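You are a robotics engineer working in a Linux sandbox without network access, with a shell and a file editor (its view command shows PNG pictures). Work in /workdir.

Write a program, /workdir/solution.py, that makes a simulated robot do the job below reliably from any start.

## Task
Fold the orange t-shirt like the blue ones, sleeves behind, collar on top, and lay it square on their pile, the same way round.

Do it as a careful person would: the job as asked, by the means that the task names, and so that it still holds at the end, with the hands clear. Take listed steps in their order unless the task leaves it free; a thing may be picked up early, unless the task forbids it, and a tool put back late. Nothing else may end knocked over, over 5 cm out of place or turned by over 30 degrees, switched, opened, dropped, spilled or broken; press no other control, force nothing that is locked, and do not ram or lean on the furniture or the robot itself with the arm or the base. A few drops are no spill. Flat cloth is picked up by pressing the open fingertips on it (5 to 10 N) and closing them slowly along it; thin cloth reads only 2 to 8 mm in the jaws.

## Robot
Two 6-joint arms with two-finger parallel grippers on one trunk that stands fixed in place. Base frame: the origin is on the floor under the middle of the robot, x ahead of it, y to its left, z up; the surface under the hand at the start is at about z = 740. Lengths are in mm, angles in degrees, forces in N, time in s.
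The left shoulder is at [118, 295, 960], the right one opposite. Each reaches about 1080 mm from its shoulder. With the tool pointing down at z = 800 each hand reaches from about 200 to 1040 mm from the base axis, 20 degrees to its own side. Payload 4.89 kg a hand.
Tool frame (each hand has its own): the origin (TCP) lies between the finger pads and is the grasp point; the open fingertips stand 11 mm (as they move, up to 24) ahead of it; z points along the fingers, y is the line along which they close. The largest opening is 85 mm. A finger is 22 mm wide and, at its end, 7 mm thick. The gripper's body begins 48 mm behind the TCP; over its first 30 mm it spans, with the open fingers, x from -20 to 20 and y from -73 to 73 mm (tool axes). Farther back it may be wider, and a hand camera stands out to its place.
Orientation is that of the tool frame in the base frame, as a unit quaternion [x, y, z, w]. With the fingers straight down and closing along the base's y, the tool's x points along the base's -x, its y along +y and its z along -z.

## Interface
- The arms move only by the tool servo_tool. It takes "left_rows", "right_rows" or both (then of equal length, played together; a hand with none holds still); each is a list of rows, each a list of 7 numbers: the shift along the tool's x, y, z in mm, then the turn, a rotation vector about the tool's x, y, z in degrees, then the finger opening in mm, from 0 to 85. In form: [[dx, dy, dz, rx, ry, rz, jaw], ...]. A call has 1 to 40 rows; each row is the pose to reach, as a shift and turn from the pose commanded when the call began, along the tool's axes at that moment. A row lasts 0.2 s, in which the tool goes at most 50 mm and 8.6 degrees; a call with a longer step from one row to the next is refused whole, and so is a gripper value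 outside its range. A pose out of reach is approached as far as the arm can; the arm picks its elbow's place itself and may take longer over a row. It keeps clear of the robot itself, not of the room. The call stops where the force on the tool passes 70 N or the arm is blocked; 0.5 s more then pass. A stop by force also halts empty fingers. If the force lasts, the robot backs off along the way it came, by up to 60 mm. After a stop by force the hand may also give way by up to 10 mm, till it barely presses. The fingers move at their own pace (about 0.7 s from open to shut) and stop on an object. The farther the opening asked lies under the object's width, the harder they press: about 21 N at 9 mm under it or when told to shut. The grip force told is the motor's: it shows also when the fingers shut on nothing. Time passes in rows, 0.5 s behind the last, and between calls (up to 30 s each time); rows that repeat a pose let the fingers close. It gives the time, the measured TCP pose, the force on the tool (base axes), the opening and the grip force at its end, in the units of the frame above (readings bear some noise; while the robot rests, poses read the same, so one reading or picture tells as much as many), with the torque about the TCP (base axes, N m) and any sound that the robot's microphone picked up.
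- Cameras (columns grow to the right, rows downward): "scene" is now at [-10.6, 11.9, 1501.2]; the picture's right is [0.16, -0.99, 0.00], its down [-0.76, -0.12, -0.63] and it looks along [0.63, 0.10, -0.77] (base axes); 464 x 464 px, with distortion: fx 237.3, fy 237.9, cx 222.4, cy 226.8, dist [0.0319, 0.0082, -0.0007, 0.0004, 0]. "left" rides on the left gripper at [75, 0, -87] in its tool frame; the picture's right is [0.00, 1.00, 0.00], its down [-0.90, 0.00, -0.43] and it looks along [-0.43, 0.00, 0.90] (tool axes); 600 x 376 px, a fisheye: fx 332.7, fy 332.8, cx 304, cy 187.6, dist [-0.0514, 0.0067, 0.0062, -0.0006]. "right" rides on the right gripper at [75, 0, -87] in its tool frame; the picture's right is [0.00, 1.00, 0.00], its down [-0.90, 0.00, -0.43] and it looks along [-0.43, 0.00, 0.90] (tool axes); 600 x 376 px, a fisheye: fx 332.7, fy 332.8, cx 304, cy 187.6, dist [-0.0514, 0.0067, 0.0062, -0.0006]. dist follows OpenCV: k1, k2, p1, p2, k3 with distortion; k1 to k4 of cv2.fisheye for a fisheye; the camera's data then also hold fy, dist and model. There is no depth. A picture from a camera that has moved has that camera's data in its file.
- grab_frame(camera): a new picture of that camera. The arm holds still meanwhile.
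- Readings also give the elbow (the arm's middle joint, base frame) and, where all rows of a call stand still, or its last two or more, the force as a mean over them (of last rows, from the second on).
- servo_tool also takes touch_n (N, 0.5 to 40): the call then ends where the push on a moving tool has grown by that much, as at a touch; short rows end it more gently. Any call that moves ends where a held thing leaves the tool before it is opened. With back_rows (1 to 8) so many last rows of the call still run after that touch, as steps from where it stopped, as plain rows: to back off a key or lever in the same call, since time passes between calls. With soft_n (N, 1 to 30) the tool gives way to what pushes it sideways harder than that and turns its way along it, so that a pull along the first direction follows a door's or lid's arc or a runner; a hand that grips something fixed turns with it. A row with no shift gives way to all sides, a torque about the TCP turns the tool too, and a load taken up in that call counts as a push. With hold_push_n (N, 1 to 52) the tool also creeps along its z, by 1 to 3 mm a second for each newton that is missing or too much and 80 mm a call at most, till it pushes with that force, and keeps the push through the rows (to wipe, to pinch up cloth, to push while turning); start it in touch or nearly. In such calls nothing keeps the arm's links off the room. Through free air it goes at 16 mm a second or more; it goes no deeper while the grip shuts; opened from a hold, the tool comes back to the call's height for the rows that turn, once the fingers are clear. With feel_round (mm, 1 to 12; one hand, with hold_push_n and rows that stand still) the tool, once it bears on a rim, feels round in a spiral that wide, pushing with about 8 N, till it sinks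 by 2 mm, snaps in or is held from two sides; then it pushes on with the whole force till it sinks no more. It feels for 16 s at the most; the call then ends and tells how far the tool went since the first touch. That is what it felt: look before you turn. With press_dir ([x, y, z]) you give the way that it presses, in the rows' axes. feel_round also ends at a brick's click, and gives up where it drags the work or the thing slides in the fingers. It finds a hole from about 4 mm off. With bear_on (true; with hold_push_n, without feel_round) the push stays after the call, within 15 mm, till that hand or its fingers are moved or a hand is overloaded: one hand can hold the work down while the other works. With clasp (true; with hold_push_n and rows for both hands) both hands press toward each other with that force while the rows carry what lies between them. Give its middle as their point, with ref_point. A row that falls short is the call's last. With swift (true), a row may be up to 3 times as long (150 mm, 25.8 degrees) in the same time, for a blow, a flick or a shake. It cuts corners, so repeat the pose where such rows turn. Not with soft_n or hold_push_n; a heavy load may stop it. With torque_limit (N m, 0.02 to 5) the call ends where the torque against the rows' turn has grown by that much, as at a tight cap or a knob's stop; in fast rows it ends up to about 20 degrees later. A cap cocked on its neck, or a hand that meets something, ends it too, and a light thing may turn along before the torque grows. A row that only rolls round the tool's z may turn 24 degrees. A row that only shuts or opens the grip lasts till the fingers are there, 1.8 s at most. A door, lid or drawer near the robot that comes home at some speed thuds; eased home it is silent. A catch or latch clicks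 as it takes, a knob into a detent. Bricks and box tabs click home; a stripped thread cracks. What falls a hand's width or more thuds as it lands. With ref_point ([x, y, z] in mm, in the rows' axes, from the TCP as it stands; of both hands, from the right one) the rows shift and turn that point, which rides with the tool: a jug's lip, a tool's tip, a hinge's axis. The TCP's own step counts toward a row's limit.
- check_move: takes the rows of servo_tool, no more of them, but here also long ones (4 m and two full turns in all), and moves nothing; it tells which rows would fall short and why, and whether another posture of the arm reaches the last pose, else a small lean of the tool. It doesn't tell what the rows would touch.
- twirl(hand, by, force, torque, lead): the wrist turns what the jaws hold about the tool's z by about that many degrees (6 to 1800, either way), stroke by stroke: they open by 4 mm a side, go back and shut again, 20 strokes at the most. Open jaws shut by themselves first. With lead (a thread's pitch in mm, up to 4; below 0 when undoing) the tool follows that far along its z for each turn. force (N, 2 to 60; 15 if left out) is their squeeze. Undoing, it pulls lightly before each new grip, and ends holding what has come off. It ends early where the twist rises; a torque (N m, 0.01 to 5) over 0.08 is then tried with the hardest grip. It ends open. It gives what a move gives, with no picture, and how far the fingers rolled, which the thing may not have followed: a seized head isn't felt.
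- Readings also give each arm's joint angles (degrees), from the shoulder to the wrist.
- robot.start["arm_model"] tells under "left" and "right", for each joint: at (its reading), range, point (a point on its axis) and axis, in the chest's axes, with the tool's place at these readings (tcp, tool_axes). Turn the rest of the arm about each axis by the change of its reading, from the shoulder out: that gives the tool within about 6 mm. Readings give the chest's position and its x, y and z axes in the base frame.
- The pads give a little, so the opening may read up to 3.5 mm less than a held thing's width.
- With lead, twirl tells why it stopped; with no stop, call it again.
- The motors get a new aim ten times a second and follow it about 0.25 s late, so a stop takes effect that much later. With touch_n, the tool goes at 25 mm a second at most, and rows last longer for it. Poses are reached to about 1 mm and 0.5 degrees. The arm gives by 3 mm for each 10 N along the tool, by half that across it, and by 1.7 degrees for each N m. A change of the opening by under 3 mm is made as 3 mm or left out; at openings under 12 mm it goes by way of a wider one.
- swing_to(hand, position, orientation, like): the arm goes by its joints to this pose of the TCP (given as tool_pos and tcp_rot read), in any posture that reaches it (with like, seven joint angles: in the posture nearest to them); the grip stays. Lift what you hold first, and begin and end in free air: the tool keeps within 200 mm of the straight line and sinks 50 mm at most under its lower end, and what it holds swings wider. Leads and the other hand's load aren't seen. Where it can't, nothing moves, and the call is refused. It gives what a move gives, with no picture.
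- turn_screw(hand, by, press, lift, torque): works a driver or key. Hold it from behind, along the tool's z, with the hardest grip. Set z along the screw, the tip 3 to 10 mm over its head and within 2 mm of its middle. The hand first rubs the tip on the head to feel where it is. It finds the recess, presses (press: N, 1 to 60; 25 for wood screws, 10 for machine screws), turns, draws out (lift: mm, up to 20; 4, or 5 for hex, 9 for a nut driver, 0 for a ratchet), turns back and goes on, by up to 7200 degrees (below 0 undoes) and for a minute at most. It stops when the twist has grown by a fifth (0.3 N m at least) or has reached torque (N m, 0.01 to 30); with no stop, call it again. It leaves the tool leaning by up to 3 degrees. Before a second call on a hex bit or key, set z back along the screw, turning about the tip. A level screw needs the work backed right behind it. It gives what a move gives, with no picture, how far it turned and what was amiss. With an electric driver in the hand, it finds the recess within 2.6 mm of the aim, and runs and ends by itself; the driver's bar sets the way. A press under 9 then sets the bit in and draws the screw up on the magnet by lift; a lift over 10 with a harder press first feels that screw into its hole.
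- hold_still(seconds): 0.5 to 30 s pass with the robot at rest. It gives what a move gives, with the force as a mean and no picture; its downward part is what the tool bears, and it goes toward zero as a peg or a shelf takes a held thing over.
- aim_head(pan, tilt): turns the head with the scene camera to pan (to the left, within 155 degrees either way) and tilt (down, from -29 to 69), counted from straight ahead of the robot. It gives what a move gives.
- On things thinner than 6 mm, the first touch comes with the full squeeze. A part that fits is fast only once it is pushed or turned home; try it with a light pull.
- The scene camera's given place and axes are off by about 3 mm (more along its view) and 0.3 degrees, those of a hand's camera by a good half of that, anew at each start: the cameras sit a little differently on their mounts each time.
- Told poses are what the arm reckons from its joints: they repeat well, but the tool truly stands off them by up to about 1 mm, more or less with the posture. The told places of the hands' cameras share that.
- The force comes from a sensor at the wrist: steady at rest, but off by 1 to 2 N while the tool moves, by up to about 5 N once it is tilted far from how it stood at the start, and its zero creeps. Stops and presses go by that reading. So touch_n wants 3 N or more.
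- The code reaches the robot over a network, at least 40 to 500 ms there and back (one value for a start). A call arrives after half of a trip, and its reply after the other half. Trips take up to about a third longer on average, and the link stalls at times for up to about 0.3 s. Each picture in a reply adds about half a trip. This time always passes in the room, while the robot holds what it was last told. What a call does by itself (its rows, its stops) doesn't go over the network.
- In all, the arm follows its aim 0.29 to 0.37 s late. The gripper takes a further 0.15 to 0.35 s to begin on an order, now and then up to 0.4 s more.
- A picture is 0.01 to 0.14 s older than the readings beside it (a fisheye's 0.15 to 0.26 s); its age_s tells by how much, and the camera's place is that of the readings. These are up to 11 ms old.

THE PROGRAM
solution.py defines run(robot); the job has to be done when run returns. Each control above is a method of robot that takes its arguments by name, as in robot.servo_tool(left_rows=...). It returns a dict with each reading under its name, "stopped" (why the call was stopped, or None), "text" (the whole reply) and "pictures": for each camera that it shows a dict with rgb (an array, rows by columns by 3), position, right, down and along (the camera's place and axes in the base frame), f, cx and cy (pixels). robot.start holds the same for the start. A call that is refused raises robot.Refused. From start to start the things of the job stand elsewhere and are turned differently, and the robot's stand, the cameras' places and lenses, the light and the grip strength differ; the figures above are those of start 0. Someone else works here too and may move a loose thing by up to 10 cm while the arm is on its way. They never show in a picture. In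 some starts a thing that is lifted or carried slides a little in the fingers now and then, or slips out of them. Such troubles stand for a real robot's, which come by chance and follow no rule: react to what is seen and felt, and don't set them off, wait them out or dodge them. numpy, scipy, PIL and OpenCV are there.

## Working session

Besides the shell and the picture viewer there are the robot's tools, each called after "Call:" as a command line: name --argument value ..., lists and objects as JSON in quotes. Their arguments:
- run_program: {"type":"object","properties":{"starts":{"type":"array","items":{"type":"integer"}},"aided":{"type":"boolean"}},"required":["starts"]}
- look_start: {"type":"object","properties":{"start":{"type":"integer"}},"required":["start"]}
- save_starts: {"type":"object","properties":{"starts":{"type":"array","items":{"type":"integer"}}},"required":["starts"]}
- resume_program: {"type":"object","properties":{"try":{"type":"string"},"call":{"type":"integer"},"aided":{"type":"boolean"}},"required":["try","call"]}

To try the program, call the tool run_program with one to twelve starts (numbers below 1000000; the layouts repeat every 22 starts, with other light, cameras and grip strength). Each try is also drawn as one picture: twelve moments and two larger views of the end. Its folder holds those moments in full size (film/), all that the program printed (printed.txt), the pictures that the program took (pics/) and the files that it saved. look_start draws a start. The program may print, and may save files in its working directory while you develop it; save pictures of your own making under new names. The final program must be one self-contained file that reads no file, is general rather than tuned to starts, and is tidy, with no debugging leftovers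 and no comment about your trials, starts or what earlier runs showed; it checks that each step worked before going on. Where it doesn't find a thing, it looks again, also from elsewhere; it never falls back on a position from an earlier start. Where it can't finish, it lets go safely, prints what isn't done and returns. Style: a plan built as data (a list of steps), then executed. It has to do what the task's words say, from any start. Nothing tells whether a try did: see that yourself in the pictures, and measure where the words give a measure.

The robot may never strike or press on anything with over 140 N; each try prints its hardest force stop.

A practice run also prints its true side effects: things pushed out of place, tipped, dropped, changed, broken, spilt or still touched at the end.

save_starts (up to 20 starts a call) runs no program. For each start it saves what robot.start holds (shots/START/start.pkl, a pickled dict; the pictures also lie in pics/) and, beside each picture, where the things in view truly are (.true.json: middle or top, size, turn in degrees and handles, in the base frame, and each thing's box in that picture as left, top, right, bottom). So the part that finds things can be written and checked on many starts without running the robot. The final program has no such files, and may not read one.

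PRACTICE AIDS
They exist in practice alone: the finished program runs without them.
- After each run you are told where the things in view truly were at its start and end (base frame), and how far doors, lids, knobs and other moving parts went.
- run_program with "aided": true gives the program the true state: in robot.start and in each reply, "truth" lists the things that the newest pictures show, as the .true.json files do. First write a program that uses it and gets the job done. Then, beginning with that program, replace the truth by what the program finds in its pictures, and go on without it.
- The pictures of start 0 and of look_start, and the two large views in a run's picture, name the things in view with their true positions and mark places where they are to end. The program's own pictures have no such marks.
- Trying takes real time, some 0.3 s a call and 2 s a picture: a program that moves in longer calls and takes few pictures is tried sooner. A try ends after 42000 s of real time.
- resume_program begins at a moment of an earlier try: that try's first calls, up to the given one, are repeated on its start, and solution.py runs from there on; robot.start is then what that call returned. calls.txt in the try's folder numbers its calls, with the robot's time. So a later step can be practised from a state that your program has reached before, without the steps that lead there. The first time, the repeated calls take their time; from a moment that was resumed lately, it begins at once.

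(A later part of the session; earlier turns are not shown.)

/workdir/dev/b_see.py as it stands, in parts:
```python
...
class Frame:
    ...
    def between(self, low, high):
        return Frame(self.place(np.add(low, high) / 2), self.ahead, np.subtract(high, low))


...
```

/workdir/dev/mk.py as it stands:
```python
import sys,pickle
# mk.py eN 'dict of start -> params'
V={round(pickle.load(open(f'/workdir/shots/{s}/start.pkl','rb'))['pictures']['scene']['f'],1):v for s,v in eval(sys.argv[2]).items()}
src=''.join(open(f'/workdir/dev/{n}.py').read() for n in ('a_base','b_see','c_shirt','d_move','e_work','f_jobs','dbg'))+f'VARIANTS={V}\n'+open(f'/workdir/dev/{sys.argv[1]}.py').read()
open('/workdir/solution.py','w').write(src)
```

```bash
cd /workdir; cat dev/f_jobs.py dev/dbg.py dev/fake.py dev/dry.sh dev/dryall.sh dev/ends.py
```

```text
# ---------------------------------------------------------------- pinches and tracks
# A job is a pinch and the track of poses along which the pinched cloth is then taken.

SHOULDER_SPOTS = (172.0, 160.0, 148.0)
FOLD_SPOT = 60.0
LAY_DRAGS = (50.0, 12.0)
STICKING_OUT = 15.0
FINGER_ROOM = 18.0


def edge_pinch(point, inward, bite, jaw, plays=(20,), z=TABLE_Z):
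    """A pinch across an edge, with the inner finger `bite` mm in from it."""
    return Pinch(point + (bite - jaw / 2) * inward, inward, jaw, plays, z)


def corner_pinch(point, inward, bite=11.0, jaw=32.0):
    return Pinch(point + bite * inward, left_of(inward), jaw, (35,))


def corners_of(sight, radius, bonus=0.0):
    """The corners of the cloth as (place, way inward), the sharpest first."""
    fullness = value_at(cv2.filter2D(sight.mask.astype(np.float32), -1, disc(radius) / disc(radius).sum()), sight.border) - bonus
    found = []
    for point in sight.border[np.argsort(fullness)]:
        if len(found) < 6 and all(np.linalg.norm(point - other) > 50 for other, _ in found):
            found.append((point, way_into(sight.mask, point)))
    return found


def lay_track(end, way, depth, drag, turn, floor, leans=(0.0, 0.0), clear=50.0):
    """Lays down cloth that hangs `depth` deep: it touches with its lower end and is drawn out along `way`."""
    def at(hanging, behind, jaw=0.0):
        return pose(end - (min(hanging, depth) + behind) * way, floor + hanging, turn, -way * np.interp(depth - hanging, (0, depth), leans), jaw)

    return [at(depth + clear, drag), at(depth, drag), at(depth / 2, 0.5 * drag), at(30, 0.15 * drag), at(0, 0, 34.0)]


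def fold_track(pinch, on_line, way, land, arch, lean, jaw, turn=0.0):
    """Takes an edge over a fold line, in an arch that is too low to lift the rest."""
    to_line = (on_line - pinch.place) @ way
    flap = max(to_line - pinch.jaw / 2, 20.0)
    shift = (to_line + np.sqrt(max(flap**2 - land**2, 0)) + 3) * way
    track = [pose(pinch.place + shift * (1 - np.cos(np.pi * s)) / 2, TABLE_Z + land * s**0.5 + max(arch * flap, 22) * np.sin(np.pi * s), turn, -lean * s * way)
             for s in np.linspace(0, 1, 9)[1:]]
    return track[:-1] + [changed(track[-1], jaw=jaw)]


def shoulder_jobs(shirt, border, bed, face_up, spot, drag):
    """Takes the shirt by its shoulders, so far from its middle, and lays it face down in the frame `bed`."""
    pinches, tracks, flip = [], [], -1 if face_up else 1
    turn = wrap(heading(bed.ahead) - heading(flip * shirt.ahead))
    for side in (1, -1):
        hold = top_edge(side * spot)
        pinch = edge_pinch(nearest(border, shirt.place(hold)), unit(-shirt.ahead - 0.45 * side * shirt.left), 24.0, 34.0)
        end = bed.place((hold + (-18, 4 * side)) * (1, flip))
        pinches.append(pinch)
        tracks.append([pose(pinch.place, TABLE_Z + 60)]
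                      + lay_track(end, bed.ahead, hold[0] - HEM[0] - 5, drag, turn - side * (24 - 6 * flip), TABLE_Z + 10, clear=drag))
    return list(zip(pinches, bridged(tracks, 0)))


def side_jobs(shirt, border, side, half_width, bed=None):
    """Folds in what lies beyond one side's fold line, by the hem and the sleeve; first it may pull the shirt into another bed."""
    outward, local = side * shirt.left, shirt.local(border) * (1, side)
    lower = local[:, 0] < 0.6 * HEM[0]
    corner = shirt.local(outermost(border[lower], outward - shirt.ahead))
    points = crossing(shirt, border, 0, corner[0] + 13, side), outermost(border[~lower], outward + 0.1 * shirt.ahead)
    goal, jobs = bed or shirt, []
    turn = wrap(heading(goal.ahead) - heading(shirt.ahead))
    for point, bite in zip(points, (18.0, 24.0)):
        beyond = side * shirt.local(point)[1] - half_width
        if beyond > STICKING_OUT or bed:
            pinch = edge_pinch(point, -outward, np.clip(beyond, 14, bite), 30.0, (20, 50, 80))
            pulled = pinch._replace(place=goal.place(shirt.local(pinch.place)))
            pull = [pose(pinch.place, TABLE_Z + 14), pose(pulled.place - 10 * side * goal.left, TABLE_Z + 14, turn)] if bed else []
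            jobs.append((pinch, pull + fold_track(pulled, goal.place((0, side * (half_width - inset(shirt.local(point)[0])))), -side * goal.left, 14.0, 0.8, 40.0, V["sidejaw"], turn)))
    return jobs


def half_jobs(shirt, border, half_width):
    """Folds the hem up to the collar, or to where the pattern has it if it hangs over the table's edge."""
    top, hem = (np.mean([shirt.local(crossing(shirt, border, 1, side * COLLAR[1], end))[0] for side in (1, -1)]) for end in (1, -1))
    middle = shirt.place(((hem + (top if top > -22 else 0)) / 2, 0))
    pinches = [edge_pinch(crossing(shirt, border, 1, side * (half_width - inset(HEM[0]) - 13), -1), shirt.ahead, 24.0, 36.0, (20, 50)) for side in (1, -1)]
    return [(pinch, fold_track(pinch, middle, shirt.ahead, 24.0, 0.7, V["hlean"], V["halfjaw"])) for pinch in pinches]


def pile_tracks(packet, pile, pile_top, sides, turn):
    """Lays the packet, which hangs by its fold, on the pile from the collar's end; a track for each of these sides."""
    ends = [pile.place((17 - packet.size[0] / 2, side * (FOLD_SPOT + 1) + 4)) for side in sides]
    return [lay_track(end, -pile.ahead, packet.size[0] - 28, 8.0, turn, pile_top + 17, (10, 35), 30.0) for end in ends]


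def pile_jobs(packet, border, pile, pile_top):
    """Takes the packet by its fold and turns it over onto the pile."""
    depth, turn = packet.size[0] - 20, wrap(heading(pile.ahead) - heading(-packet.ahead))
    lift = (0.05, TABLE_Z + 50), (0.45, TABLE_Z + 0.9 * depth), (0.7, pile_top + depth + 30)
    pinches = [edge_pinch(crossing(packet, border, 1, side * FOLD_SPOT, -1), packet.ahead, 36.0, 50.0, (10,)) for side in (-1, 1)]
    tracks = [[pose(pinch.place + share * depth * packet.ahead, height) for share, height in lift] + track
              for pinch, track in zip(pinches, pile_tracks(packet, pile, pile_top, (1, -1), turn))]
    return list(zip(pinches, bridged(tracks, 2)))


import time as _time, pickle as _pickle
_T0 = _time.time(); _N = [0]; _CALLS = [0]; TRUTH = {}
class Spy:
    """Development wrapper: logs calls and keeps the pictures."""
    def __init__(s, robot):
        s._r = robot; s.start = dict(robot.start); s.Refused = robot.Refused
        s.start.setdefault("arm_model", {"left": {"point": [[60, 420, 0]]}, "right": {"point": [[60, -420, 0]]}})
        s._truth(robot.start, False)
    def _truth(s, r, show=True):
        for t in (r.get("truth") or [])[::-1]:
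            TRUTH["shirt" if "orange" in t["name"] else "pile"] = t
            if show and "orange" in t["name"]:
                print("     truth", np.array(t.get("own_corners", [])).astype(int).tolist(), t.get("neck"), t.get("lies_open"), t.get("top_z"), file=open("log.txt", "a"))
    def __getattr__(s, name):
        f = getattr(s._r, name)
        def g(**kw):
            r = f(**kw); _CALLS[0] += 1
            if name == "grab_frame":
                _pickle.dump((r["pictures"][kw["camera"]], r.get("truth")), open(f"f{_CALLS[0]:03d}.pkl", "wb"))
                print(f"#{_CALLS[0]} pic {kw['camera']}", file=open("log.txt", "a")); s._truth(r)
            elif "left_tool_pos" in r and name != "hold_still":
                n = max([len(v) for k, v in kw.items() if k.endswith("_rows") and k != "back_rows"] + [0])
                print(f"#{_CALLS[0]} {_time.time()-_T0:.0f}s t={r['t']:.1f} n={n}", *[f"{h[0]}{np.round(r[h+'_tool_pos']).astype(int).tolist()} F{r[h+'_wrist_force']} w{r[h+'_width']}".replace(", ", ",") for h in HANDS if h + "_rows" in kw], (r["stopped"] or "")[:110], *[x[:140] for x in r["text"].split("\n") if "reach" in x or "sound" in x], file=open("log.txt", "a"))
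            return r
        return g
def note(*a):
    print("  ", *a, file=open("log.txt", "a"))
def snap(view, name, pts=(), lines=(), mask=None):
    im = np.clip(view.rgb, 0, 255).astype(np.uint8).copy()
    m = view.orange if mask is None else mask
    for l in lines: cv2.polylines(im, [np.round(to_cell(np.array(l))).astype(np.int32)], False, (0, 200, 0), 1)
    for p in pts: cv2.circle(im, tuple(int(round(c)) for c in to_cell(p)), 3, (0, 0, 255), -1)
    if m.any():
        ys, xs = np.nonzero(m); c = ((xs.min() + xs.max()) / 2, (ys.min() + ys.max()) / 2)
        im = cv2.getRectSubPix(im, (420, 420), (round(c[0]) + 0.5, round(c[1]) + 0.5))
    cv2.putText(im, f"{_CALLS[0]} {name}", (4, 14), 0, 0.5, (0, 0, 160), 1)
    _N[0] += 1
    cv2.imwrite(f"s{_N[0]:03d}_{name}.png", im[:, :, ::-1])

def why_not(W, jobs):
    for h, (pinch, track) in jobs.items():
        c, p = W.plan_pinches({h: (pinch, track)})
        starts = [(0.0, W.at[h])] if pinch is None else list(W.ways_to_pinch(h, pinch))
        rooms = [W.room_for(h, W.leaning(h, np.vstack([q, path])))[0] for _, q in starts for _, path in W.ways_along(h, q, track, None)]
        note(h, "best room", max(rooms, key=min).round(), "track", np.array(track)[:, :4].round().tolist(), "at", W.at[h].round())
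_plan = Mover.plan_pinches
def _planned(W, jobs):
    r = _plan(W, jobs)
    if r[1] is None and WHY and not BUSY: BUSY.append(1); why_not(W, jobs); BUSY.pop()
    return r
Mover.plan_pinches = _planned
import os as _os
WHY = bool(_os.environ.get("WHY"))
_go = Mover.go
def _gone(W, paths, *a, **k):
    if W.margin(paths) < 0:
        rows = W.rows_through(paths, 40.0); n = len(next(iter(rows.values())))
        l, r = (W.room_for(h, np.vstack([W.at[h], rows.get(h, [W.at[h]] * n)])) for h in HANDS)
        note("NOROOM", l[0].round(), r[0].round(), least_gaps(l[1:], r[1:]).round())
    return _go(W, paths, *a, **k)
Mover.go = _gone
np.set_printoptions(linewidth=300, suppress=True)
_choose = Mover.choose
def _chosen(W, options):
    r = _choose(W, options)
    if r[1] is None and len(options) == 2 and WHY:
        K = {}
        for h in HANDS:
            P = W.leaning(h, np.array([p for _, p in options[h]])); room, c, rad = W.room_for(h, P.reshape(-1, 7))
            ok = room.reshape(len(P), -1).min(1) > 2; K[h] = (P[ok], c.reshape(len(P), -1, len(rad), 3)[ok], rad)
            note(h, ok.sum(), "of", len(P), sorted({tuple(p[1, 3:6].round().astype(int).tolist()) for p in P[ok]})[:30])
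        g = [(least_gaps((a, K["left"][2]), (b, K["right"][2])), p, q) for p, a in zip(*K["left"][:2]) for q, b in zip(*K["right"][:2])]
        if g: g = max(g, key=lambda x: x[0].min()); note("gaps", g[0].round(), g[1][1].round(), g[2][1].round())
    return r
Mover.choose = _chosen
BUSY = []
DEFAULT = dict(sidejaw=24, halfjaw=36, hlean=25)
def dev_start(robot):
    global V
    V = dict(DEFAULT, **VARIANTS.get(round(robot.start["pictures"]["scene"]["f"], 1), {})); note(V); return Spy(robot)
def dev_spoil(index):
    if V.get("spoil") == index: V.pop("spoil"); raise Spoilt("on purpose")
_travel = Mover.travel
def _travelled(W, goals):
    try: return _travel(W, goals)
    except Setback:
        P = {h: [g] for h, g in goals.items()}; rows = W.rows_through(P, 60.0); n = len(next(iter(rows.values())))
        l, r = (W.room_for(h, np.vstack([W.at[h], rows.get(h, [W.at[h]] * n)])) for h in HANDS)
        note("NOWAY", [W.at[h].round() for h in HANDS], {h: g.round() for h, g in goals.items()}, l[0].round(), r[0].round(), least_gaps(l[1:], r[1:]).round()); raise
Mover.travel = _travelled
"""Kinematic stand-in for the robot with a scripted flat cloth: catches crashes and infeasible plans before a real try."""
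import pickle, json, numpy as np, cv2
from scipy.spatial.transform import Rotation as R
import solution as S
def rays(p):
    h, w = p['rgb'].shape[:2]; g = np.stack(np.meshgrid(np.arange(w), np.arange(h)), -1).astype('f8').reshape(-1, 1, 2)
    K = np.array([[p['f'], 0, p['cx']], [0, p['fy'], p['cy']], [0, 0, 1.]])
    u = cv2.fisheye.undistortPoints(g, K, np.array(p['dist'])) if p.get('model') == 'fisheye' else cv2.undistortPoints(g, K, np.array(p['dist']))
    return np.dstack([u.reshape(h, w, 2), np.ones((h, w))])
def fill(polys):
    m = np.zeros(S.MAP_SHAPE, 'u1')
    for p in polys: cv2.fillPoly(m, [S.to_cell(p).round().astype('i4')], 1)
    return m > 0
def rigid(a, b, pts, flip=False):
    a, b, z = (np.array(x) @ [1, 1j] for x in (a, b, pts))
    if flip: a, z = a.conj(), z.conj()
    t = (b[1] - b[0]) / (a[1] - a[0]); z = (z - a.mean()) * t / abs(t) + b.mean(); return np.c_[z.real, z.imag]
def fold(mask, on, d):
    P = S.MAP_PLACES; s = (P - on) @ d
    return (mask | (S.value_at(mask, P - 2 * s[..., None] * d) > .5)) & (s > 0)
class Fake:
    class Refused(Exception): pass
    def __init__(s, n):
        s.start = pickle.load(open(f'/workdir/shots/{n}/start.pkl', 'rb'))
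        tr = s.start['truth'] = json.load(open(f'/workdir/shots/{n}/pics/000_scene.true.json'))['things']
        s.r = dict(s.start); s.rays = {k: rays(p) for k, p in s.start['pictures'].items()}; s.pan = 0
        s.table = S.Frame(*pickle.load(open('/workdir/dev/tables.pkl', 'rb'))[n % 22], (750, 1450))
        s.pile = S.Frame(tr[1]['centre'][:2], S.direction(tr[1]['yaw'] + 90), (232, 206))
        c = np.array(tr[0]['centre'][:2]); k = np.array(tr[0]['own_corners'][3][:2]); a = S.heading(k - c)
        s.mask = fill([[c + 130 * S.direction(a)] + [c + 95 * S.direction(a + t) for t in range(20, 341, 20)]])
        s.held = {}; s.stage = 0; s.way = {}; s.poly = None; s.z = 744
    def tip(s, h): return (s.r[h + '_tool_pos'] + R.from_quat(s.r[h + '_tcp_rot']).apply([0, 0, 24]))[:2]
    def released(s):
        a, b = [s.held[h] for h in s.held], [s.tip(h) for h in s.held]; way = s.way[next(iter(s.held))]
        if len(a) == 1:
            if s.z > 780: s.mask = fill([S.outline(s.mask) + b[0] - a[0]])
            elif s.stage > 1: s.mask = fold(s.mask, (a[0] + b[0]) / 2, S.unit(b[0] - a[0]))
            return
        s.stage += 1
        if s.stage == 1:
            k = [S.CUFF * S.MIRROR + (10, 0), S.HEM + (20, -20)]
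            s.poly = min((rigid(k, b, S.WHOLE_SHIRT, f) for f in (0, 1)), key=lambda p: p[0] @ way)
            n = S.left_of(S.unit(b[0] - b[1])); s.mask = fold(fill([s.poly]), b[0], -n * np.sign(n @ way))
        elif s.stage == 2:
            s.poly = min((rigid(a, b, s.poly, f) for f in (0, 1)), key=lambda p: S.resample(p, 5).mean(0) @ way); s.mask = fill([s.poly])
        elif s.mask.sum() * 4 < 62000:
            s.mask = fill([min((rigid(a, b, S.outline(s.mask), f) for f in (0, 1)), key=lambda p: p.mean(0) @ way)]); s.z = 792 if s.pile.depth(S.MAP_PLACES[s.mask].mean(0)) > -80 else 744
        elif np.linalg.norm(np.mean(b, 0) - np.mean(a, 0)) > 50:
            s.mask = fold(s.mask, np.mean(a + b, 0), S.unit(np.mean(b, 0) - np.mean(a, 0)))
    def servo_tool(s, swift=False, **kw):
        if s.stage > 1 and len(s.held) == 2 and len(kw) == 2:
            P = {}
            for h in s.held:
                a = np.array(kw[h + '_rows']); q = R.from_quat(s.r[h + '_tcp_rot'])
                P[h] = s.r[h + '_tool_pos'] + q.apply(a[:, :3]) + (q * R.from_rotvec(a[:, 3:6], degrees=True)).apply([0, 0, 24])
            k = np.cumprod(abs(P['left'][:, 2] - 754) < 0.6).sum()
            if k > 1 and len(P['left']) > 8:
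                s.mask = fill([rigid([s.held[h] for h in P], [P[h][k - 1, :2] for h in P], S.outline(s.mask))]); s.held = {h: P[h][k - 1, :2] for h in P}
        if kw.get('touch_n') == 30:
            h = next(k[:-5] for k in kw if k.endswith('_rows')); d = R.from_quat(s.r[h + '_tcp_rot']).apply(kw[h + '_rows'][-1][:3])[:2]; d -= 40 * S.unit(d)
            s.pile = S.Frame(s.pile.origin + d, s.pile.ahead, s.pile.size)
            if s.z > 780: s.mask = fill([S.outline(s.mask) + d])
        s.r = r = dict(s.r); opened = []
        for h in ('left', 'right'):
            if h + '_rows' in kw:
                a = np.array([[0] * 7] + kw[h + '_rows']); k = 3 if swift else 1
                t = R.from_rotvec(a[:, 3:6], degrees=True)
                assert len(a) <= 41 and np.linalg.norm(np.diff(a[:, :3], axis=0), axis=1).max() <= 50 * k and np.degrees((t[:-1].inv() * t[1:]).magnitude().max()) <= 8.6 * k
                q = R.from_quat(r[h + '_tcp_rot']); w = q.apply(a[-1, :3] - a[max(0, len(a) - 5), :3])[:2]
                if np.linalg.norm(w) > 10: s.way[h] = S.unit(w)
                r[h + '_tool_pos'] = list(r[h + '_tool_pos'] + q.apply(a[-1, :3])); r[h + '_tcp_rot'] = list((q * t[-1]).as_quat()); r[h + '_width'] = max(a[-1, 6], 3)
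                r[h + '_wrist_force'] = [0, 0, 6] if (r[h + '_tool_pos'] + (q * t[-1]).apply([0, 0, 24]))[2] < 765 and a[-1, 6] > 0 else [0, -2 if h == 'left' else 2, 0]
                if a[-1, 6] == 0 and h not in s.held: s.held[h] = s.tip(h)
                if a[-1, 6] > 0 and h in s.held: opened.append(h)
        if opened:
            s.held = dict(sorted(s.held.items())); s.released(); s.held = {h: s.tip(h) for h in s.held if h not in opened}
        if len(s.held) == 1 and s.stage == 0:
            h = next(iter(s.held)); s.mask = fill([S.Frame(s.tip(h), s.way[h]).place([(0, 0), (-250, 80), (-430, 30), (-350, -70)])])
        r['t'] += 0.2 * len(a) + 0.5
        return r
    def grab_frame(s, camera):
        p = dict(s.start['pictures'][camera])
        if camera != 'scene':
            q = R.from_quat(s.r[camera + '_tcp_rot'])
            p.update(position=s.r[camera + '_tool_pos'] + q.apply([75, 0, -87]), right=q.apply([0, 1, 0]), down=q.apply([-.9026, 0, -.4305]), along=q.apply([-.4305, 0, .9026]))
        else:
            q = R.from_euler('yz', [50, s.pan], degrees=True); p.update(right=q.apply([0, -1, 0]), down=q.apply([0, 0, -1]), along=q.apply([1, 0, 0]))
        d = s.rays[camera] @ np.array([p['right'], p['down'], p['along']]); im = np.full(d.shape, 70, 'u1'); pos = np.array(p['position'])
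        at = lambda z: pos[:2] + d[..., :2] * ((z - pos[2]) / np.minimum(d[..., 2:], -1e-3))
        im[s.table.depth(at(740)) > 0] = 190
        for z in (745, 760, 775): im[s.pile.depth(at(z)) > 0] = (35, 65, 140)
        im[s.pile.between((-90, -50), (-30, 50)).depth(at(781)) > 0] = 200
        im[(s.pile.between((-80, -40), (-40, 40)).depth(at(781)) > 0)] = (35, 65, 140)
        im[(S.value_at(s.mask, at(s.z)) > .5) & (s.table.depth(at(s.z)) > -20)] = (200, 80, 20)
        if s.z > 780: im[S.Frame(S.MAP_PLACES[s.mask].mean(0), s.pile.ahead).between((-90, -50), (-70, 50)).depth(at(800)) > 0] = 200
        p['rgb'] = cv2.GaussianBlur(im, (0, 0), 0.8)
        return dict(s.r, pictures={camera: p})
    def aim_head(s, pan, tilt): s.pan = pan; return s.r
    def hold_still(s, seconds): return dict(s.r)
class Replay(Fake):
    """Gives the pictures of a real try, camera by camera in their order."""
    def __init__(s, run):
        import re
        super().__init__(int(run.split('s')[1]) if int(run.split('s')[1]) < 40 else int(run.split('s')[1]) % 22); s.dir = '/workdir/runs/' + run.replace('s', '_start')
        s.pics = [(int(n), c) for n, c in re.findall(r'#(\d+) pic (\w+)', open(s.dir + '/log.txt').read())]
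    def released(s): pass
    def grab_frame(s, camera):
        k = next((i for i, p in enumerate(s.pics[:3]) if p[1] == camera), None)
        if k is None: raise SystemExit('out of pictures')
        n = s.pics.pop(k)[0]; p, t = pickle.load(open(f'{s.dir}/f{n:03d}.pkl', 'rb'))
        return dict(s.r, pictures={camera: p})
mkdir -p /tmp/w && cd /tmp/w && rm -f /tmp/w/* && PYTHONPATH=$PYTHONPATH:/workdir:/workdir/dev python3 -B -c "
import solution, fake
solution.run(fake.Fake(${1:-0}))" && grep -v truth log.txt
one() { mkdir -p /tmp/w$1 && cd /tmp/w$1 && rm -f * && { PYTHONPATH=$PYTHONPATH:/workdir:/workdir/dev OMP_NUM_THREADS=1 OPENBLAS_NUM_THREADS=1 python3 -B -c "
import solution, fake
solution.run(fake.Fake($1))" 2>&1 >/dev/null | tail -3; cat log.txt; } | awk -v s=$1 '/cost/{o=o" "int($2)} /Error|SETBACK|File/{if($0!=p&&k++<2)o=o" "substr($0,1,90);p=$0} / bed /{if($(NF-1)!=b){b=$(NF-1);bed=$0};n++} /t=/{l=$1" "$2" "$3} END{print "== "s":"bed" n="n" |"o" | "l}'; rm -f /tmp/w$1/*.pkl; }
export -f one; printf '%s\n' "$@" | xargs -P2 -I{} bash -c 'one {}'
# ends.py RUN which starts... : zoomed end views (which = first|last|all)
import sys,re,subprocess
run,which=sys.argv[1:3]; out=[]
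for s in sys.argv[3:]:
    ns=[]; n=None
    for l in open(f'/workdir/runs/{run}_start{s}/log.txt'):
        m=re.match(r'#(\d+) pic',l)
        if m: n=m.group(1)
        if ('END' in l or 'unfolded' in l) and n not in ns: ns.append(n)
    out+=[f'{run}s{s}:{n}:795' for n in {'first':ns[:1],'last':ns[-1:],'all':ns}[which]]
subprocess.run(['python3','/workdir/dev/zoom.py','4','330','340']+out)
```

```bash
cd /workdir; cat dev/g_plan.py
```

```text
# ---------------------------------------------------------------- the table and the pile

FULL_REACH = 1085.0
NEAT = 20.0


def survey(work):
    view, shirt, pile = work.search()
    work.table = find_table(view, shirt | pile)
    work.whereabouts, work.pile_top = MAP_PLACES[shirt].mean(0), TABLE_Z + 40
    work.measure_pile(MAP_PLACES[pile].mean(0))
    note("table", work.table.origin.round(), work.table.size.round(), "pile", work.pile.origin.round(), round(heading(work.pile.ahead), 1), work.pile.size.round(), work.pile_top)


def check_survey(work):
    if work.table.depth(work.pile.origin) < 0:
        raise Setback("the pile does not seem to be on the table")


def pile_within_reach(work):
    """The pile's rectangle, slid along one of its axes if a hand cannot reach over its collar end."""
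    spots = [work.pile.place((work.pile.size[0] / 2 - 10, side * FOLD_SPOT)) for side in (1, -1)]
    to_base = max((work.arm[h].base[:2] - spot for h, spot in zip(HANDS, spots)), key=np.linalg.norm)
    short, way = np.linalg.norm(to_base) - FULL_REACH, work.pile.axis_along(to_base)
    if short < 0:
        return work.pile
    return Frame(work.pile.origin + (short + 15) / (way @ unit(to_base)) * way, work.pile.ahead, work.pile.size)


def draw_pile_near(work):
    work.measure_pile(work.pile.origin)
    before, goal = work.pile, pile_within_reach(work)
    if goal is not before:
        work.push_pile(goal.origin - before.origin)
        work.measure_pile(goal.origin)
        work.pile_drawn += work.pile.origin - before.origin
        note("drawn", (goal.origin - before.origin).round(), (work.pile.origin - before.origin).round(), round(heading(work.pile.ahead) - heading(before.ahead), 1), work.pile.size.round())


def check_reach(work):
    if pile_within_reach(work) is not work.pile:
        raise Setback("the pile is beyond the reach of one hand")


# ---------------------------------------------------------------- opening the shirt out

def misses(border, places):
    return cKDTree(border).query(places)[0]


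def free_shoulders(work):
    """The shirt's frame if its collar and both shoulders lie open on the table, else None."""
    sight = work.sight or work.look()
    misfit, shirt = (0.0, fit_pattern(sight.border, pattern(), work.shirt.ahead, work.on_table)) if work.shirt else find_shoulder(sight.border)
    stray = np.sum(sight.mask & ~grown(filled(shirt.place(WHOLE_SHIRT)), 40)) / sight.mask.sum()
    marks = shirt.place([SEAM, COLLAR, COLLAR * MIRROR, SEAM * MIRROR])
    note("shoulder", round(misfit, 1), round(stray, 3), misses(sight.border, marks).round())
    fits = misfit < 5.6 and stray < 0.08 and misses(sight.border, marks).max() < (18 if work.shirt else 45)
    return shirt if fits and work.pile.depth(marks).max() < -12 else None


def strain(work, pairs, orders=(HANDS, HANDS[::-1])):
    """A rough measure of how hard it is for the hands to be at these pairs of places."""
    def one(hand, places):
        away = np.linalg.norm(places - work.arm[hand].base[:2], axis=1)
        return (np.maximum(away - 780, 0) / 140) ** 3 + (np.maximum(400 - away, 0) / 90) ** 3 + np.maximum(away - 1070, 0)

    return min(np.sum(one(a, pairs[:, 0]) + one(b, pairs[:, 1])) for a, b in orders)


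def overhang(work, places):
    """How far places stand out over the table's near edge."""
    return -work.table.local(places)[..., 0].min() - work.table.size[0] / 2


def free_places(work, shape, borne, cost):
    """Frames, all unlike, in which a shape fits beside the pile with the points `borne` on the table; the cheapest first."""
    rim, found, beds = resample(np.vstack([shape, shape[:1]]), 25.0), [], []
    room = work.table.between(-work.table.size / 2 - (200, 0), work.table.size / 2)
    for from_edge, from_pile, angle in product(range(100, 520, 15), range(200, 620, 12), range(0, 360, 10)):
        ahead = direction(heading(work.table.ahead) + angle)
        bed = Frame(work.open_place(from_edge, from_pile) - rim[:, 0].mean() * ahead, ahead)
        if min(work.table.depth(bed.place(borne)).min(), room.depth(bed.place(shape)).min()) > 12 and work.pile.depth(bed.place(rim)).max() < -8:
            found.append(bed)
    for bed in sorted(found, key=cost):
        if len(beds) < 28 and all(np.linalg.norm(bed.origin - b.origin) > 50 or bed.ahead @ b.ahead < 0.97 for b in beds):
            beds.append(bed)
    return beds


def fetch(work):
    """Takes the shirt by its middle off the pile, or from wherever it lies awkwardly, to the free part of the table."""
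    places, depth = MAP_PLACES[work.sight.mask], CELL * ndimage.distance_transform_edt(work.sight.mask)[work.sight.mask]
    place = places[np.argmax(np.minimum(depth, abs(work.pile.depth(places))))]
    z, goal = work.surface_under(place), work.open_place(230, 300, 520)
    track = [pose(place, z + 150), pose((place + goal) / 2, z + 500), pose(goal, z + 500), pose(goal + 100 * work.table.left, TABLE_Z + 110, jaw=60)]
    paths = paths_of(work.plan([(Pinch(place, work.table.left, 44.0, (30, 60, 90), z), track)]), "the shirt")
    work.pinch(paths, heaped=True)
    work.bring(part(paths, 2, -3), [30, 60, 60, 60])
    work.let_go(paths)
    work.whereabouts, work.tried = goal, []


def draw_out(work, corners):
    """Lifts the shirt by a corner and draws it over the table, so that the opposite corner trails behind; gives the pinch."""
    for corner, from_edge in product(corners, (170, 110, 60)):
        pinch = corner_pinch(*corner, 15.0, 40.0)
        track = [pose(work.open_place(from_edge, s, 480), TABLE_Z + z) for s, z in ((130, 400), (60, 630), (100, 560), (380, 300), (700, 80))]
        paths = work.plan_pinches({"left": (pinch, [pose(pinch.place, TABLE_Z + 70)] + track)})[1]
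        if paths:
            work.pinch(paths)
            work.bring(part(paths, 2, 5), [35, 70, 70])
            work.whereabouts = work.open_place(170, 300, 480)
            work.bring(part(paths, 5))
            return pinch._replace(place=work.at["left"][:2], line=direction(heading(pinch.line) + work.at["left"][3] - paths["left"][1][3]))
    return None


def trailing_corners(work):
    sight = work.look()
    away = np.linalg.norm(sight.border - work.at["left"][:2], axis=1)
    return corners_of(sight, 24, away / 1500 - np.maximum(away.max() - 60 - away, 0) / 100)[:3]


def spread(work, pinches):
    """Stretches the shirt between two corners and lays it down; tells whether they were within reach."""
    gap, middle = min(np.linalg.norm(pinches[0].place - pinches[1].place), 440), (pinches[0].place + pinches[1].place) / 2
    lines = {h: heading(pinch.line) for h, pinch in zip(HANDS, pinches)}
    hang, lay = [(-360, 390, 0)], [(-360, 345, 0), (-45, 40, 0), (0, 12, 40)]
    ends = np.array([[(0, 250), (0, -250)], [(-360, 250), (-360, -250)]])

    def handiness(bed):
        return strain(work, bed.place(ends), [HANDS]) + 2 * (1 - bed.ahead @ work.table.ahead)

    def tracks(bed, gap, stations):
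        return {h: [pose(bed.place((at, side * gap / 2)), TABLE_Z + z, wrap(heading(side * bed.ahead) - 25 * side - lines[h]), jaw=jaw)
                    for at, z, jaw in stations] for h, side in zip(HANDS, (1, -1))}

    shape = np.array([(20, 270), (-360, 230), (-360, -230), (20, -270)])
    for bed in free_places(work, shape, shape, handiness)[:5]:
        lifted = bridged([[pose(pinch.place + 8 * unit(middle - pinch.place), TABLE_Z + 80)] + track
                          for pinch, track in zip(pinches, tracks(bed, gap, hang).values())], 0)
        paths = work.plan_pinches({h: (None if h in work.holding else pinch, track + tracks(bed, 500, lay)[h])
                                   for h, pinch, track in zip(HANDS, pinches, lifted)})[1]
        if paths:
            break
    else:
        return False
    note("spread", bed.origin.round(), round(heading(bed.ahead)))
    work.pinch(paths)
    work.bring(part(paths, 2, 6), [35, 70, 70, 70])
    for _ in range(10):
        lines = {h: lines[h] + work.at[h][3] - paths[h][1][3] for h in HANDS}
        pull = (work.force("right") - work.force("left"))[:2] @ bed.left / 2
        if pull > 1.5 or gap > 510:
            break
        gap += 35 if pull < 0.7 else 20
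        paths = work.plan_onward(tracks(bed, gap, hang))
        work.bring(part(paths, 2))
    note("gap", round(gap), round(pull, 1))
    gap = min(gap - np.clip(4 * pull, 0, 30), 510)
    paths = work.plan_onward(*(tracks(bed, gap - slack, lay) for slack in (0, 12, 30, 60)))
    work.bring(part(paths, 2, -3), [45, 55, 30])
    work.tried = [work.at[h][:2] for h in HANDS]
    work.let_go(paths)
    work.whereabouts = bed.place((-150, 0))
    return True


def open_out(work):
    """Spreads the shirt between two far corners; held by a sleeve and the hem, it lays its collar open."""
    if not work.spoilt and free_shoulders(work):
        return
    sight, work.shirt, work.on_pile, work.spoilt = work.sight or work.look(), None, False, False
    corners = [c for c in corners_of(sight, 40) if work.pile.depth(c[0]) < -40 and work.table.depth(c[0]) > 10]

    def fresh(corner):
        return all(np.linalg.norm(corner[0] - place) > 100 for place in work.tried)

    def span(pair):
        return np.linalg.norm(pair[0][0] - pair[1][0])

    half_open = sight.mask.sum() * CELL**2 > 0.55 * cv2.contourArea(WHOLE_SHIRT.astype(np.float32))
    note("area", sight.mask.sum() * 4, half_open)
    for pair in sorted(combinations(sorted(corners, key=lambda c: -c[0] @ work.table.left), 2), key=span, reverse=True):
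        if half_open and span(pair) > 430 and any(map(fresh, pair)) and spread(work, [corner_pinch(*c, 13.0) for c in pair]):
            return
    held = draw_out(work, filter(fresh, corners))
    if held is None:
        fetch(work)
    elif not any(spread(work, (held, corner_pinch(*c))) for c in trailing_corners(work)):
        raise Setback("the trailing corner is out of reach")


def check_open(work):
    snap((work.sight or work.look()).views[0], "open", [], [work.sight.border], work.sight.mask)
    if not free_shoulders(work):
        raise Setback("the collar does not lie open yet")


# ---------------------------------------------------------------- laying it flat and folding it

def near_side(work, bed):
    return 1 if bed.left @ work.table.ahead < 0 else -1


def pulled_near(work, bed):
    """The bed with its near fold line along the table's near edge, or None if it does not lie that way."""
    side = near_side(work, bed)
    if side * bed.ahead @ work.table.left < 0.9:
        return None
    from_pile = (bed.place((HEM[0] / 2, 0)) - work.open_place(0, 0)) @ work.table.left
    middle = work.open_place(work.pile.size[1] / 2 - 5, max(from_pile, 30 - HEM[0] / 2))
    return Frame(middle - HEM[0] / 2 * side * work.table.left, side * work.table.left)


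def beds_for(work, arriving):
    """Frames in which to lay the shirt flat, the handiest first; `arriving` is the way it would point without a turn."""
    hem, hold = HEM[0], top_edge(SHOULDER_SPOTS[0])
    laying, halving = ([(p, p * MIRROR) for p in np.array(points)] for points in ([hold, (hem - LAY_DRAGS[0], hold[1])], [(0, 80), (hem, 80)]))
    borne, rim, later_pile = np.array([HEM, (-135, 225)]), resample(WHOLE_SHIRT, 25.0), pile_within_reach(work)
    packet = Frame((hem / 4, 0), (1, 0), work.pile.size).rim()[::12]
    orders = [order for order, sign in ((HANDS, 1), (HANDS[::-1], -1)) if sign * arriving[0] > -0.4]

    def handiness(bed):
        near = np.array([[SLEEVE_TIP, HEM]]) * (1, near_side(work, bed))
        later = min(more + strain(work, b.place(near * MIRROR)) + strain(work, b.place(halving)) for more, b in ((0, bed), (4, pulled_near(work, bed))) if b)
        return (0.5 * strain(work, bed.place(laying), orders) + strain(work, bed.place(near)) + later
                + 0.1 * max(overhang(work, bed.place(WHOLE_SHIRT)) + 12, 0) + 0.1 * max(work.pile.depth(bed.place(rim)).max() + 30, 0)
                + 0.3 * max(later_pile.depth(bed.place(packet)).max() + 20, 0) + 4 * max(bed.ahead @ work.pile.ahead - 0.5, 0))

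    return free_places(work, np.vstack([WHOLE_SHIRT[:9], (hem - 15, 0), WHOLE_SHIRT[9:]]), np.vstack([borne, borne * MIRROR]), handiness)


def plan_carry(work, packet, border):
    return work.plan(pile_jobs(packet, border, pile_within_reach(work), work.pile_top))


def plan_side(work, jobs):
    """A side's fold as (cost, paths): with both hands at once, or else beginning with the sleeve alone."""
    cost, paths = work.plan(jobs)
    if paths or len(jobs) == 1:
        return cost, paths
    hem, sleeve = (work.plan([job]) for job in jobs)
    return 150 + hem[0] + sleeve[0], sleeve[1]


def folding_cost(work, bed):
    """What the folds and the way to the pile would cost from that bed, and the nearer bed if it pays to pull the shirt there."""
    w, side, best = work.pile.size[1] / 2, near_side(work, bed), (np.inf, None)
    for pulled in dict.fromkeys((None, pulled_near(work, bed))):
        then, total = pulled or bed, 25.0 if pulled else 0.0
        packet = then.between((HEM[0] / 2, -w), (0, w))
        for plan in (partial(plan_side, work, side_jobs(then, work.on_table(then.place(pattern()), FINGER_ROOM), -side, w)),
                     partial(work.plan, half_jobs(then, then.place(pattern(w, w)), w)),
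                     partial(plan_side, work, side_jobs(bed, work.on_table(bed.place(pattern()), FINGER_ROOM), side, w, pulled)),
                     partial(plan_carry, work, packet, packet.rim())):
            if total < best[0]:
                total += plan()[0]
        best = min(best, (total, pulled), key=lambda b: b[0])
    return best


def face_up(sight, shirt):
    chest = shirt.between((-250, -90), (-120, 90)).depth(MAP_PLACES) > 0
    return max(np.sum(ink(view, sight.mask) & chest) for view in sight.views) * CELL**2 > 600


def lay_flat(work):
    shirt = free_shoulders(work)
    if not shirt:
        raise Spoilt("the shoulders do not lie open")
    best, turned = (np.inf, None, None), face_up(work.sight, shirt)
    spot = SHOULDER_SPOTS[work.lays % len(SHOULDER_SPOTS)]
    work.lays += 1
    for rank, bed in enumerate(beds_for(work, -shirt.ahead if turned else shirt.ahead)):
        if best[0] < 55 + 12 * rank:
            break
        for drag in LAY_DRAGS:
            cost, paths = work.plan(shoulder_jobs(shirt, work.sight.border, bed, turned, spot, drag))
            if paths:
                break
        cost += LAY_DRAGS[0] - drag + 0.8 * max(overhang(work, bed.place(WHOLE_SHIRT)) + 12, 0)
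        if cost < best[0]:
            best = min(best, (cost + folding_cost(work, bed)[0], paths, bed), key=lambda b: b[0])
        note("bed", bed.origin.round(), round(heading(bed.ahead)), round(cost, 1), round(best[0], 1), turned)
    paths, bed = paths_of(best, "lay the shirt flat"), best[2]
    work.pinch(paths)
    work.bring(part(paths, 2, 6), [30, 60, 60, 60])
    work.bring(part(paths, 6, -3), [45, 55, 55, 30])
    work.let_go(paths)
    work.shirt, work.whereabouts, work.near_side, work.tried = bed, bed.place((HEM[0] / 2, 0)), near_side(work, bed), []


def locate(work, *folds):
    """Fits the pattern, with one of these numbers of sides folded in, to the shirt as it lies; gives its border."""
    border, w, fits = (work.sight or work.look()).border, work.pile.size[1] / 2, []
    for count in folds:
        shape = pattern(*[w if count > 0 else np.inf, w if count > 1 else np.inf][::work.near_side])
        frame = fit_pattern(border, shape, work.shirt.ahead, work.on_table)
        fits.append((np.percentile(misses(border, work.on_table(frame.place(resample(shape, 8.0)))), 60), frame))
    misfit, work.shirt = min(fits, key=lambda fit: fit[0])
    if misfit > 16:
        raise Spoilt("the shirt has lost its shape")
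    return border


def check_flat(work):
    border = locate(work, 0)
    top, body = ([p * m for p in np.array(points) for m in (1, MIRROR)] for points in (
        [COLLAR, top_edge(110)], [(-300, HEM[1]), (-430, HEM[1]), (HEM[0], 120), (HEM[0], 40)]))
    note("flat", misses(border, work.shirt.place(top)).round(), misses(border, work.shirt.place(body)).round())
    snap(work.sight.views[0], "flat", [], [work.shirt.place(pattern())], work.sight.mask)
    if face_up(work.sight, work.shirt):
        raise Setback("the shirt lies face up")
    if misses(border, work.on_table(work.shirt.place(top + body))).max() > 20:
        raise Setback("the shirt does not lie flat")


def fold(work, plan, purpose):
    note("cost", round(plan[0], 1), plan[1] and [(h[0], p[1, 3:6].round().tolist(), p[-4, 3:6].round().tolist()) for h, p in plan[1].items()])
    paths = paths_of(plan, purpose)
    work.pinch(paths)
    work.bring(part(paths, 2, -3), 40.0)
    work.let_go(paths)


def left_to_fold(work, count, bed=None):
    border = work.on_table((work.sight or work.look()).border, FINGER_ROOM)
    return side_jobs(work.shirt, border, work.near_side * (1, -1)[count - 1], work.pile.size[1] / 2, bed)


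def fold_side(work, count):
    if not work.sight:
        locate(work, count - 1, count)
    bed = folding_cost(work, work.shirt)[1] if count == 1 and len(left_to_fold(work, count)) == 2 else None
    jobs = left_to_fold(work, count, bed)
    if jobs:
        fold(work, plan_side(work, jobs), "fold the side in")
    work.shirt = bed or work.shirt
    work.whereabouts = work.shirt.place((HEM[0] / 2, 0))


def check_side(work, count):
    border = locate(work, count)
    note("side", [[round(work.shirt.local(crossing(work.shirt, border, 0, -at, side))[1]) for at in range(60, 470, 65)] for side in (1, -1)])
    snap(work.sight.views[0], "side", [], [work.shirt.place(pattern(*[work.pile.size[1] / 2] * 2))], work.sight.mask)
    if left_to_fold(work, count):
        raise Setback("something still sticks out at the side")


def fold_in_half(work):
    border = locate(work, 2)
    fold(work, work.plan(half_jobs(work.shirt, border, work.pile.size[1] / 2)), "fold the shirt in half")
    work.whereabouts = work.shirt.place((HEM[0] / 4, 0))


def find_packet(work):
    """The rectangle of the folded shirt, with what hangs over the table's edge."""
    packet = box_of((work.sight or work.look(TABLE_Z + 12, above=True)).border, work.shirt.ahead)
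    if overhang(work, packet.corners()[:2].mean(0)) > 0:
        return packet.between(-packet.size / 2, (-HEM[0] / 2 - packet.size[0] / 2, packet.size[1] / 2))
    return packet


def check_packet(work):
    packet = find_packet(work)
    note("packet", packet.size.round(), round(wrap(heading(packet.ahead) - heading(work.shirt.ahead)), 1))
    snap(work.sight.views[0], "half", [], [packet.rim()], work.sight.mask)
    if abs(packet.size - work.pile.size).max() > 40:
        raise Spoilt("the folded shirt is not the size of the blue ones")


# ---------------------------------------------------------------- onto the pile

def lay_on_pile(work):
    if work.on_pile:
        return
    packet = find_packet(work)
    plan = plan_carry(work, packet, work.sight.border)
    note("cost", round(plan[0], 1), plan[1] and [(h[0], p[1, 3:6].round().tolist(), p[-7, 3:6].round().tolist(), p[-4, 3:6].round().tolist()) for h, p in plan[1].items()])
    paths = paths_of(plan, "lay the shirt on the pile")
    sides = [np.sign(work.pile.local(path[-4])[1]) for path in paths.values()]
    work.pinch(paths)
    work.bring(part(paths, 2, -7), [25] + [60] * 5)
    for _ in range(3):
        before = work.pile
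        if not work.pile_has_moved([work.view(camera, work.pile_top - 10) for camera in (*paths, "scene")]):
            break
        turn = wrap(heading(work.pile.ahead) - heading(before.ahead))
        paths = work.plan_onward(dict(zip(paths, pile_tracks(packet, work.pile, work.pile_top, sides, turn))))
        work.bring(part(paths, 2, -7))
    work.bring(part(paths, -7, -3), [30, 40, 40, 20])
    work.let_go(paths)
    work.whereabouts, work.on_pile = work.pile.origin, True


def packet_on_pile(work):
    """The rectangle of the shirt on the pile, which must show its print."""
    sight = work.sight or work.look(work.pile_top + 14, above=True)
    packet = folded_frame(sight.views[0], sight.mask)
    snap(sight.views[0], "end", [], [work.pile.rim()], sight.mask)
    if packet is None:
        raise Spoilt("the shirt does not lie face up")
    return packet


def check_on_pile(work):
    """Compares the shirt with the blue ones, whose rounded ends measure a little short."""
    packet, sight = packet_on_pile(work), work.sight
    work.pile_has_moved([View(sight.views[0].picture, work.pile_top - 10, work.balls())])
    model = Frame(work.pile.origin, work.pile.ahead, work.pile.size + (12, 2))
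    edges = model.local(extent(model, sight.border).corners()) - model.local(model.corners())
    down, aside = print_place(sight.views[0], sight.mask, packet) - work.pile_print
    note("END size", (packet.size - model.size).round(), "ends", edges[[0, 2]].round().tolist(), "turn", round(heading(packet.ahead) - heading(work.pile.ahead), 1), "out", round(-fit_rectangle(sight.border).depth(sight.border).min()), "fill", round(sight.mask.sum() * 4 / packet.size.prod(), 2), "print", round(down), round(aside))
    if abs(edges).max() > NEAT or abs(wrap(heading(packet.ahead) - heading(model.ahead))) > 6:
        raise Spoilt("the shirt does not lie square on the pile")
    if abs(packet.size - model.size).max() > NEAT or fit_rectangle(sight.border).depth(sight.border).min() < -STICKING_OUT:
        raise Spoilt("the shirt has not kept its shape")
    if down > STICKING_OUT or abs(aside) > STICKING_OUT:
        raise Spoilt("the collar is not in the middle of the top edge")


def put_pile_back(work):
    """Undoes the pushes on the pile; where the shirt covers the pile, the shirt shows how far it went."""
    if np.linalg.norm(work.pile_drawn) < NEAT:
        return
    before, way = work.pile, work.pile.axis_along(work.pile_drawn)
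    shift = -(work.pile_drawn @ way) * way
    if work.on_pile:
        packet, work.whereabouts = packet_on_pile(work), before.origin + shift
        work.push_pile(shift)
        moved = packet_on_pile(work)
        work.pile = Frame(moved.place(packet.local(before.origin)), packet.axes @ before.ahead @ moved.axes, before.size)
    else:
        work.push_pile(shift)
        work.measure_pile(before.origin + shift)
    work.pile_drawn += work.pile.origin - before.origin
    note("back", work.pile_drawn.round())


def check_pile_back(work):
    if np.linalg.norm(work.pile_drawn) >= NEAT:
        raise Setback("the pile is not back in its place")
    if work.on_pile:
        check_on_pile(work)


# ---------------------------------------------------------------- the plan

# A step is tried so many times; if it has not worked by then, the work is taken up again at an earlier step, if any.
Step = namedtuple("Step", "name action check tries resume_at", defaults=(None,))
AFRESH = "open the shirt out"

PLAN = [
    Step("find the table, the pile and the shirt", survey, check_survey, 3),
    Step(AFRESH, open_out, check_open, 25),
    Step("have the pile in its own place", put_pile_back, check_pile_back, 4),
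    Step("lay the shirt flat, face down", lay_flat, check_flat, 4, AFRESH),
    Step("fold one side and its sleeve in", partial(fold_side, count=1), partial(check_side, count=1), 3, AFRESH),
    Step("fold the other side and its sleeve in", partial(fold_side, count=2), partial(check_side, count=2), 3, AFRESH),
    Step("fold the shirt in half", fold_in_half, check_packet, 3, AFRESH),
    Step("have the pile within reach of both hands", draw_pile_near, check_reach, 4),
    Step("lay the shirt square on the pile, collar on top", lay_on_pile, check_on_pile, 3, AFRESH),
    Step("leave the pile where it stood", put_pile_back, check_pile_back, 4, AFRESH),
]
LAST_FRESH_START, TIME_LIMIT = 300.0, 520.0


def run(robot):
    robot = dev_start(robot)
    work, names, index, tries = Worker(robot), [step.name for step in PLAN], 0, 0
    while index < len(PLAN):
        step = PLAN[index]
        try:
            step.action(work)
            step.check(work)
            dev_spoil(index)
            index, tries = index + 1, 0
        except (Setback, robot.Refused) as setback:
            print(f"Setback ({step.name}): {setback}.")
            note("SETBACK", setback)
            work.free_hands()
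            tries += 1
            stuck = tries == step.tries or isinstance(setback, Spoilt) and step.resume_at
            if stuck and step.resume_at and work.reading["t"] < LAST_FRESH_START:
                index, tries, work.spoilt, work.sight = names.index(step.resume_at), 0, True, None
            elif stuck or work.reading["t"] > TIME_LIMIT:
                with suppress(Setback, robot.Refused):
                    put_pile_back(work)
                print("Not done:", "; ".join(names[index:]))
                return
```

```bash
cd /workdir; python3 - <<'E'
s=open('dev/fake.py').read()
s=s.replace("between((-90, -50), (-70, 50))","between((-90, -50), (-30, 50))")
open('dev/fake.py','w').write(s)
E
python3 dev/mk.py g_plan "{}"; time bash dev/dryall.sh 0 2 3 10 | sort -k2 -n; grep -h END /tmp/w0/log.txt /tmp/w2/log.txt /tmp/w10/log.txt
```

```text
== 0:   bed [592. 441.] 100 8.4 73.6 False n=2 | 5 4 47 17 | #107 54s t=108.0
== 2:   bed [884. 331.] 70 22.9 98.2 False n=4 | 3 4 23 23 | #124 85s t=128.1
== 3:   bed [842. 327.] 70 19.3 91.2 False n=4 | 3 4 17 20 | #107 102s t=111.4
== 10:   bed [ 667. -483.] -125 73.9 351.9 False n=25 | 14 170 49 21 | #123 62s t=127.9
   END size [ -2. -17.] ends [[4.0, -6.0], [6.0, 12.0]] turn -0.1 out 6 fill 0.98 print 7 0
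   END size [ -2. -17.] ends [[4.0, -6.0], [6.0, 12.0]] turn -0.1 out 6 fill 0.98 print 7 0
   END size [ -2. -13.] ends [[5.0, -3.0], [7.0, 9.0]] turn 0.4 out 6 fill 0.98 print 8 1
   END size [ -2. -13.] ends [[5.0, -3.0], [7.0, 10.0]] turn 0.4 out 6 fill 0.98 print 8 1
   END size [-1. -3.] ends [[5.0, -3.0], [6.0, -0.0]] turn -0.0 out 5 fill 0.97 print 8 0
   END size [-2. -3.] ends [[4.0, -3.0], [6.0, -0.0]] turn -0.0 out 5 fill 0.98 print 8 0
real	2m39.807s
user	4m52.784s
sys	0m12.228s
```

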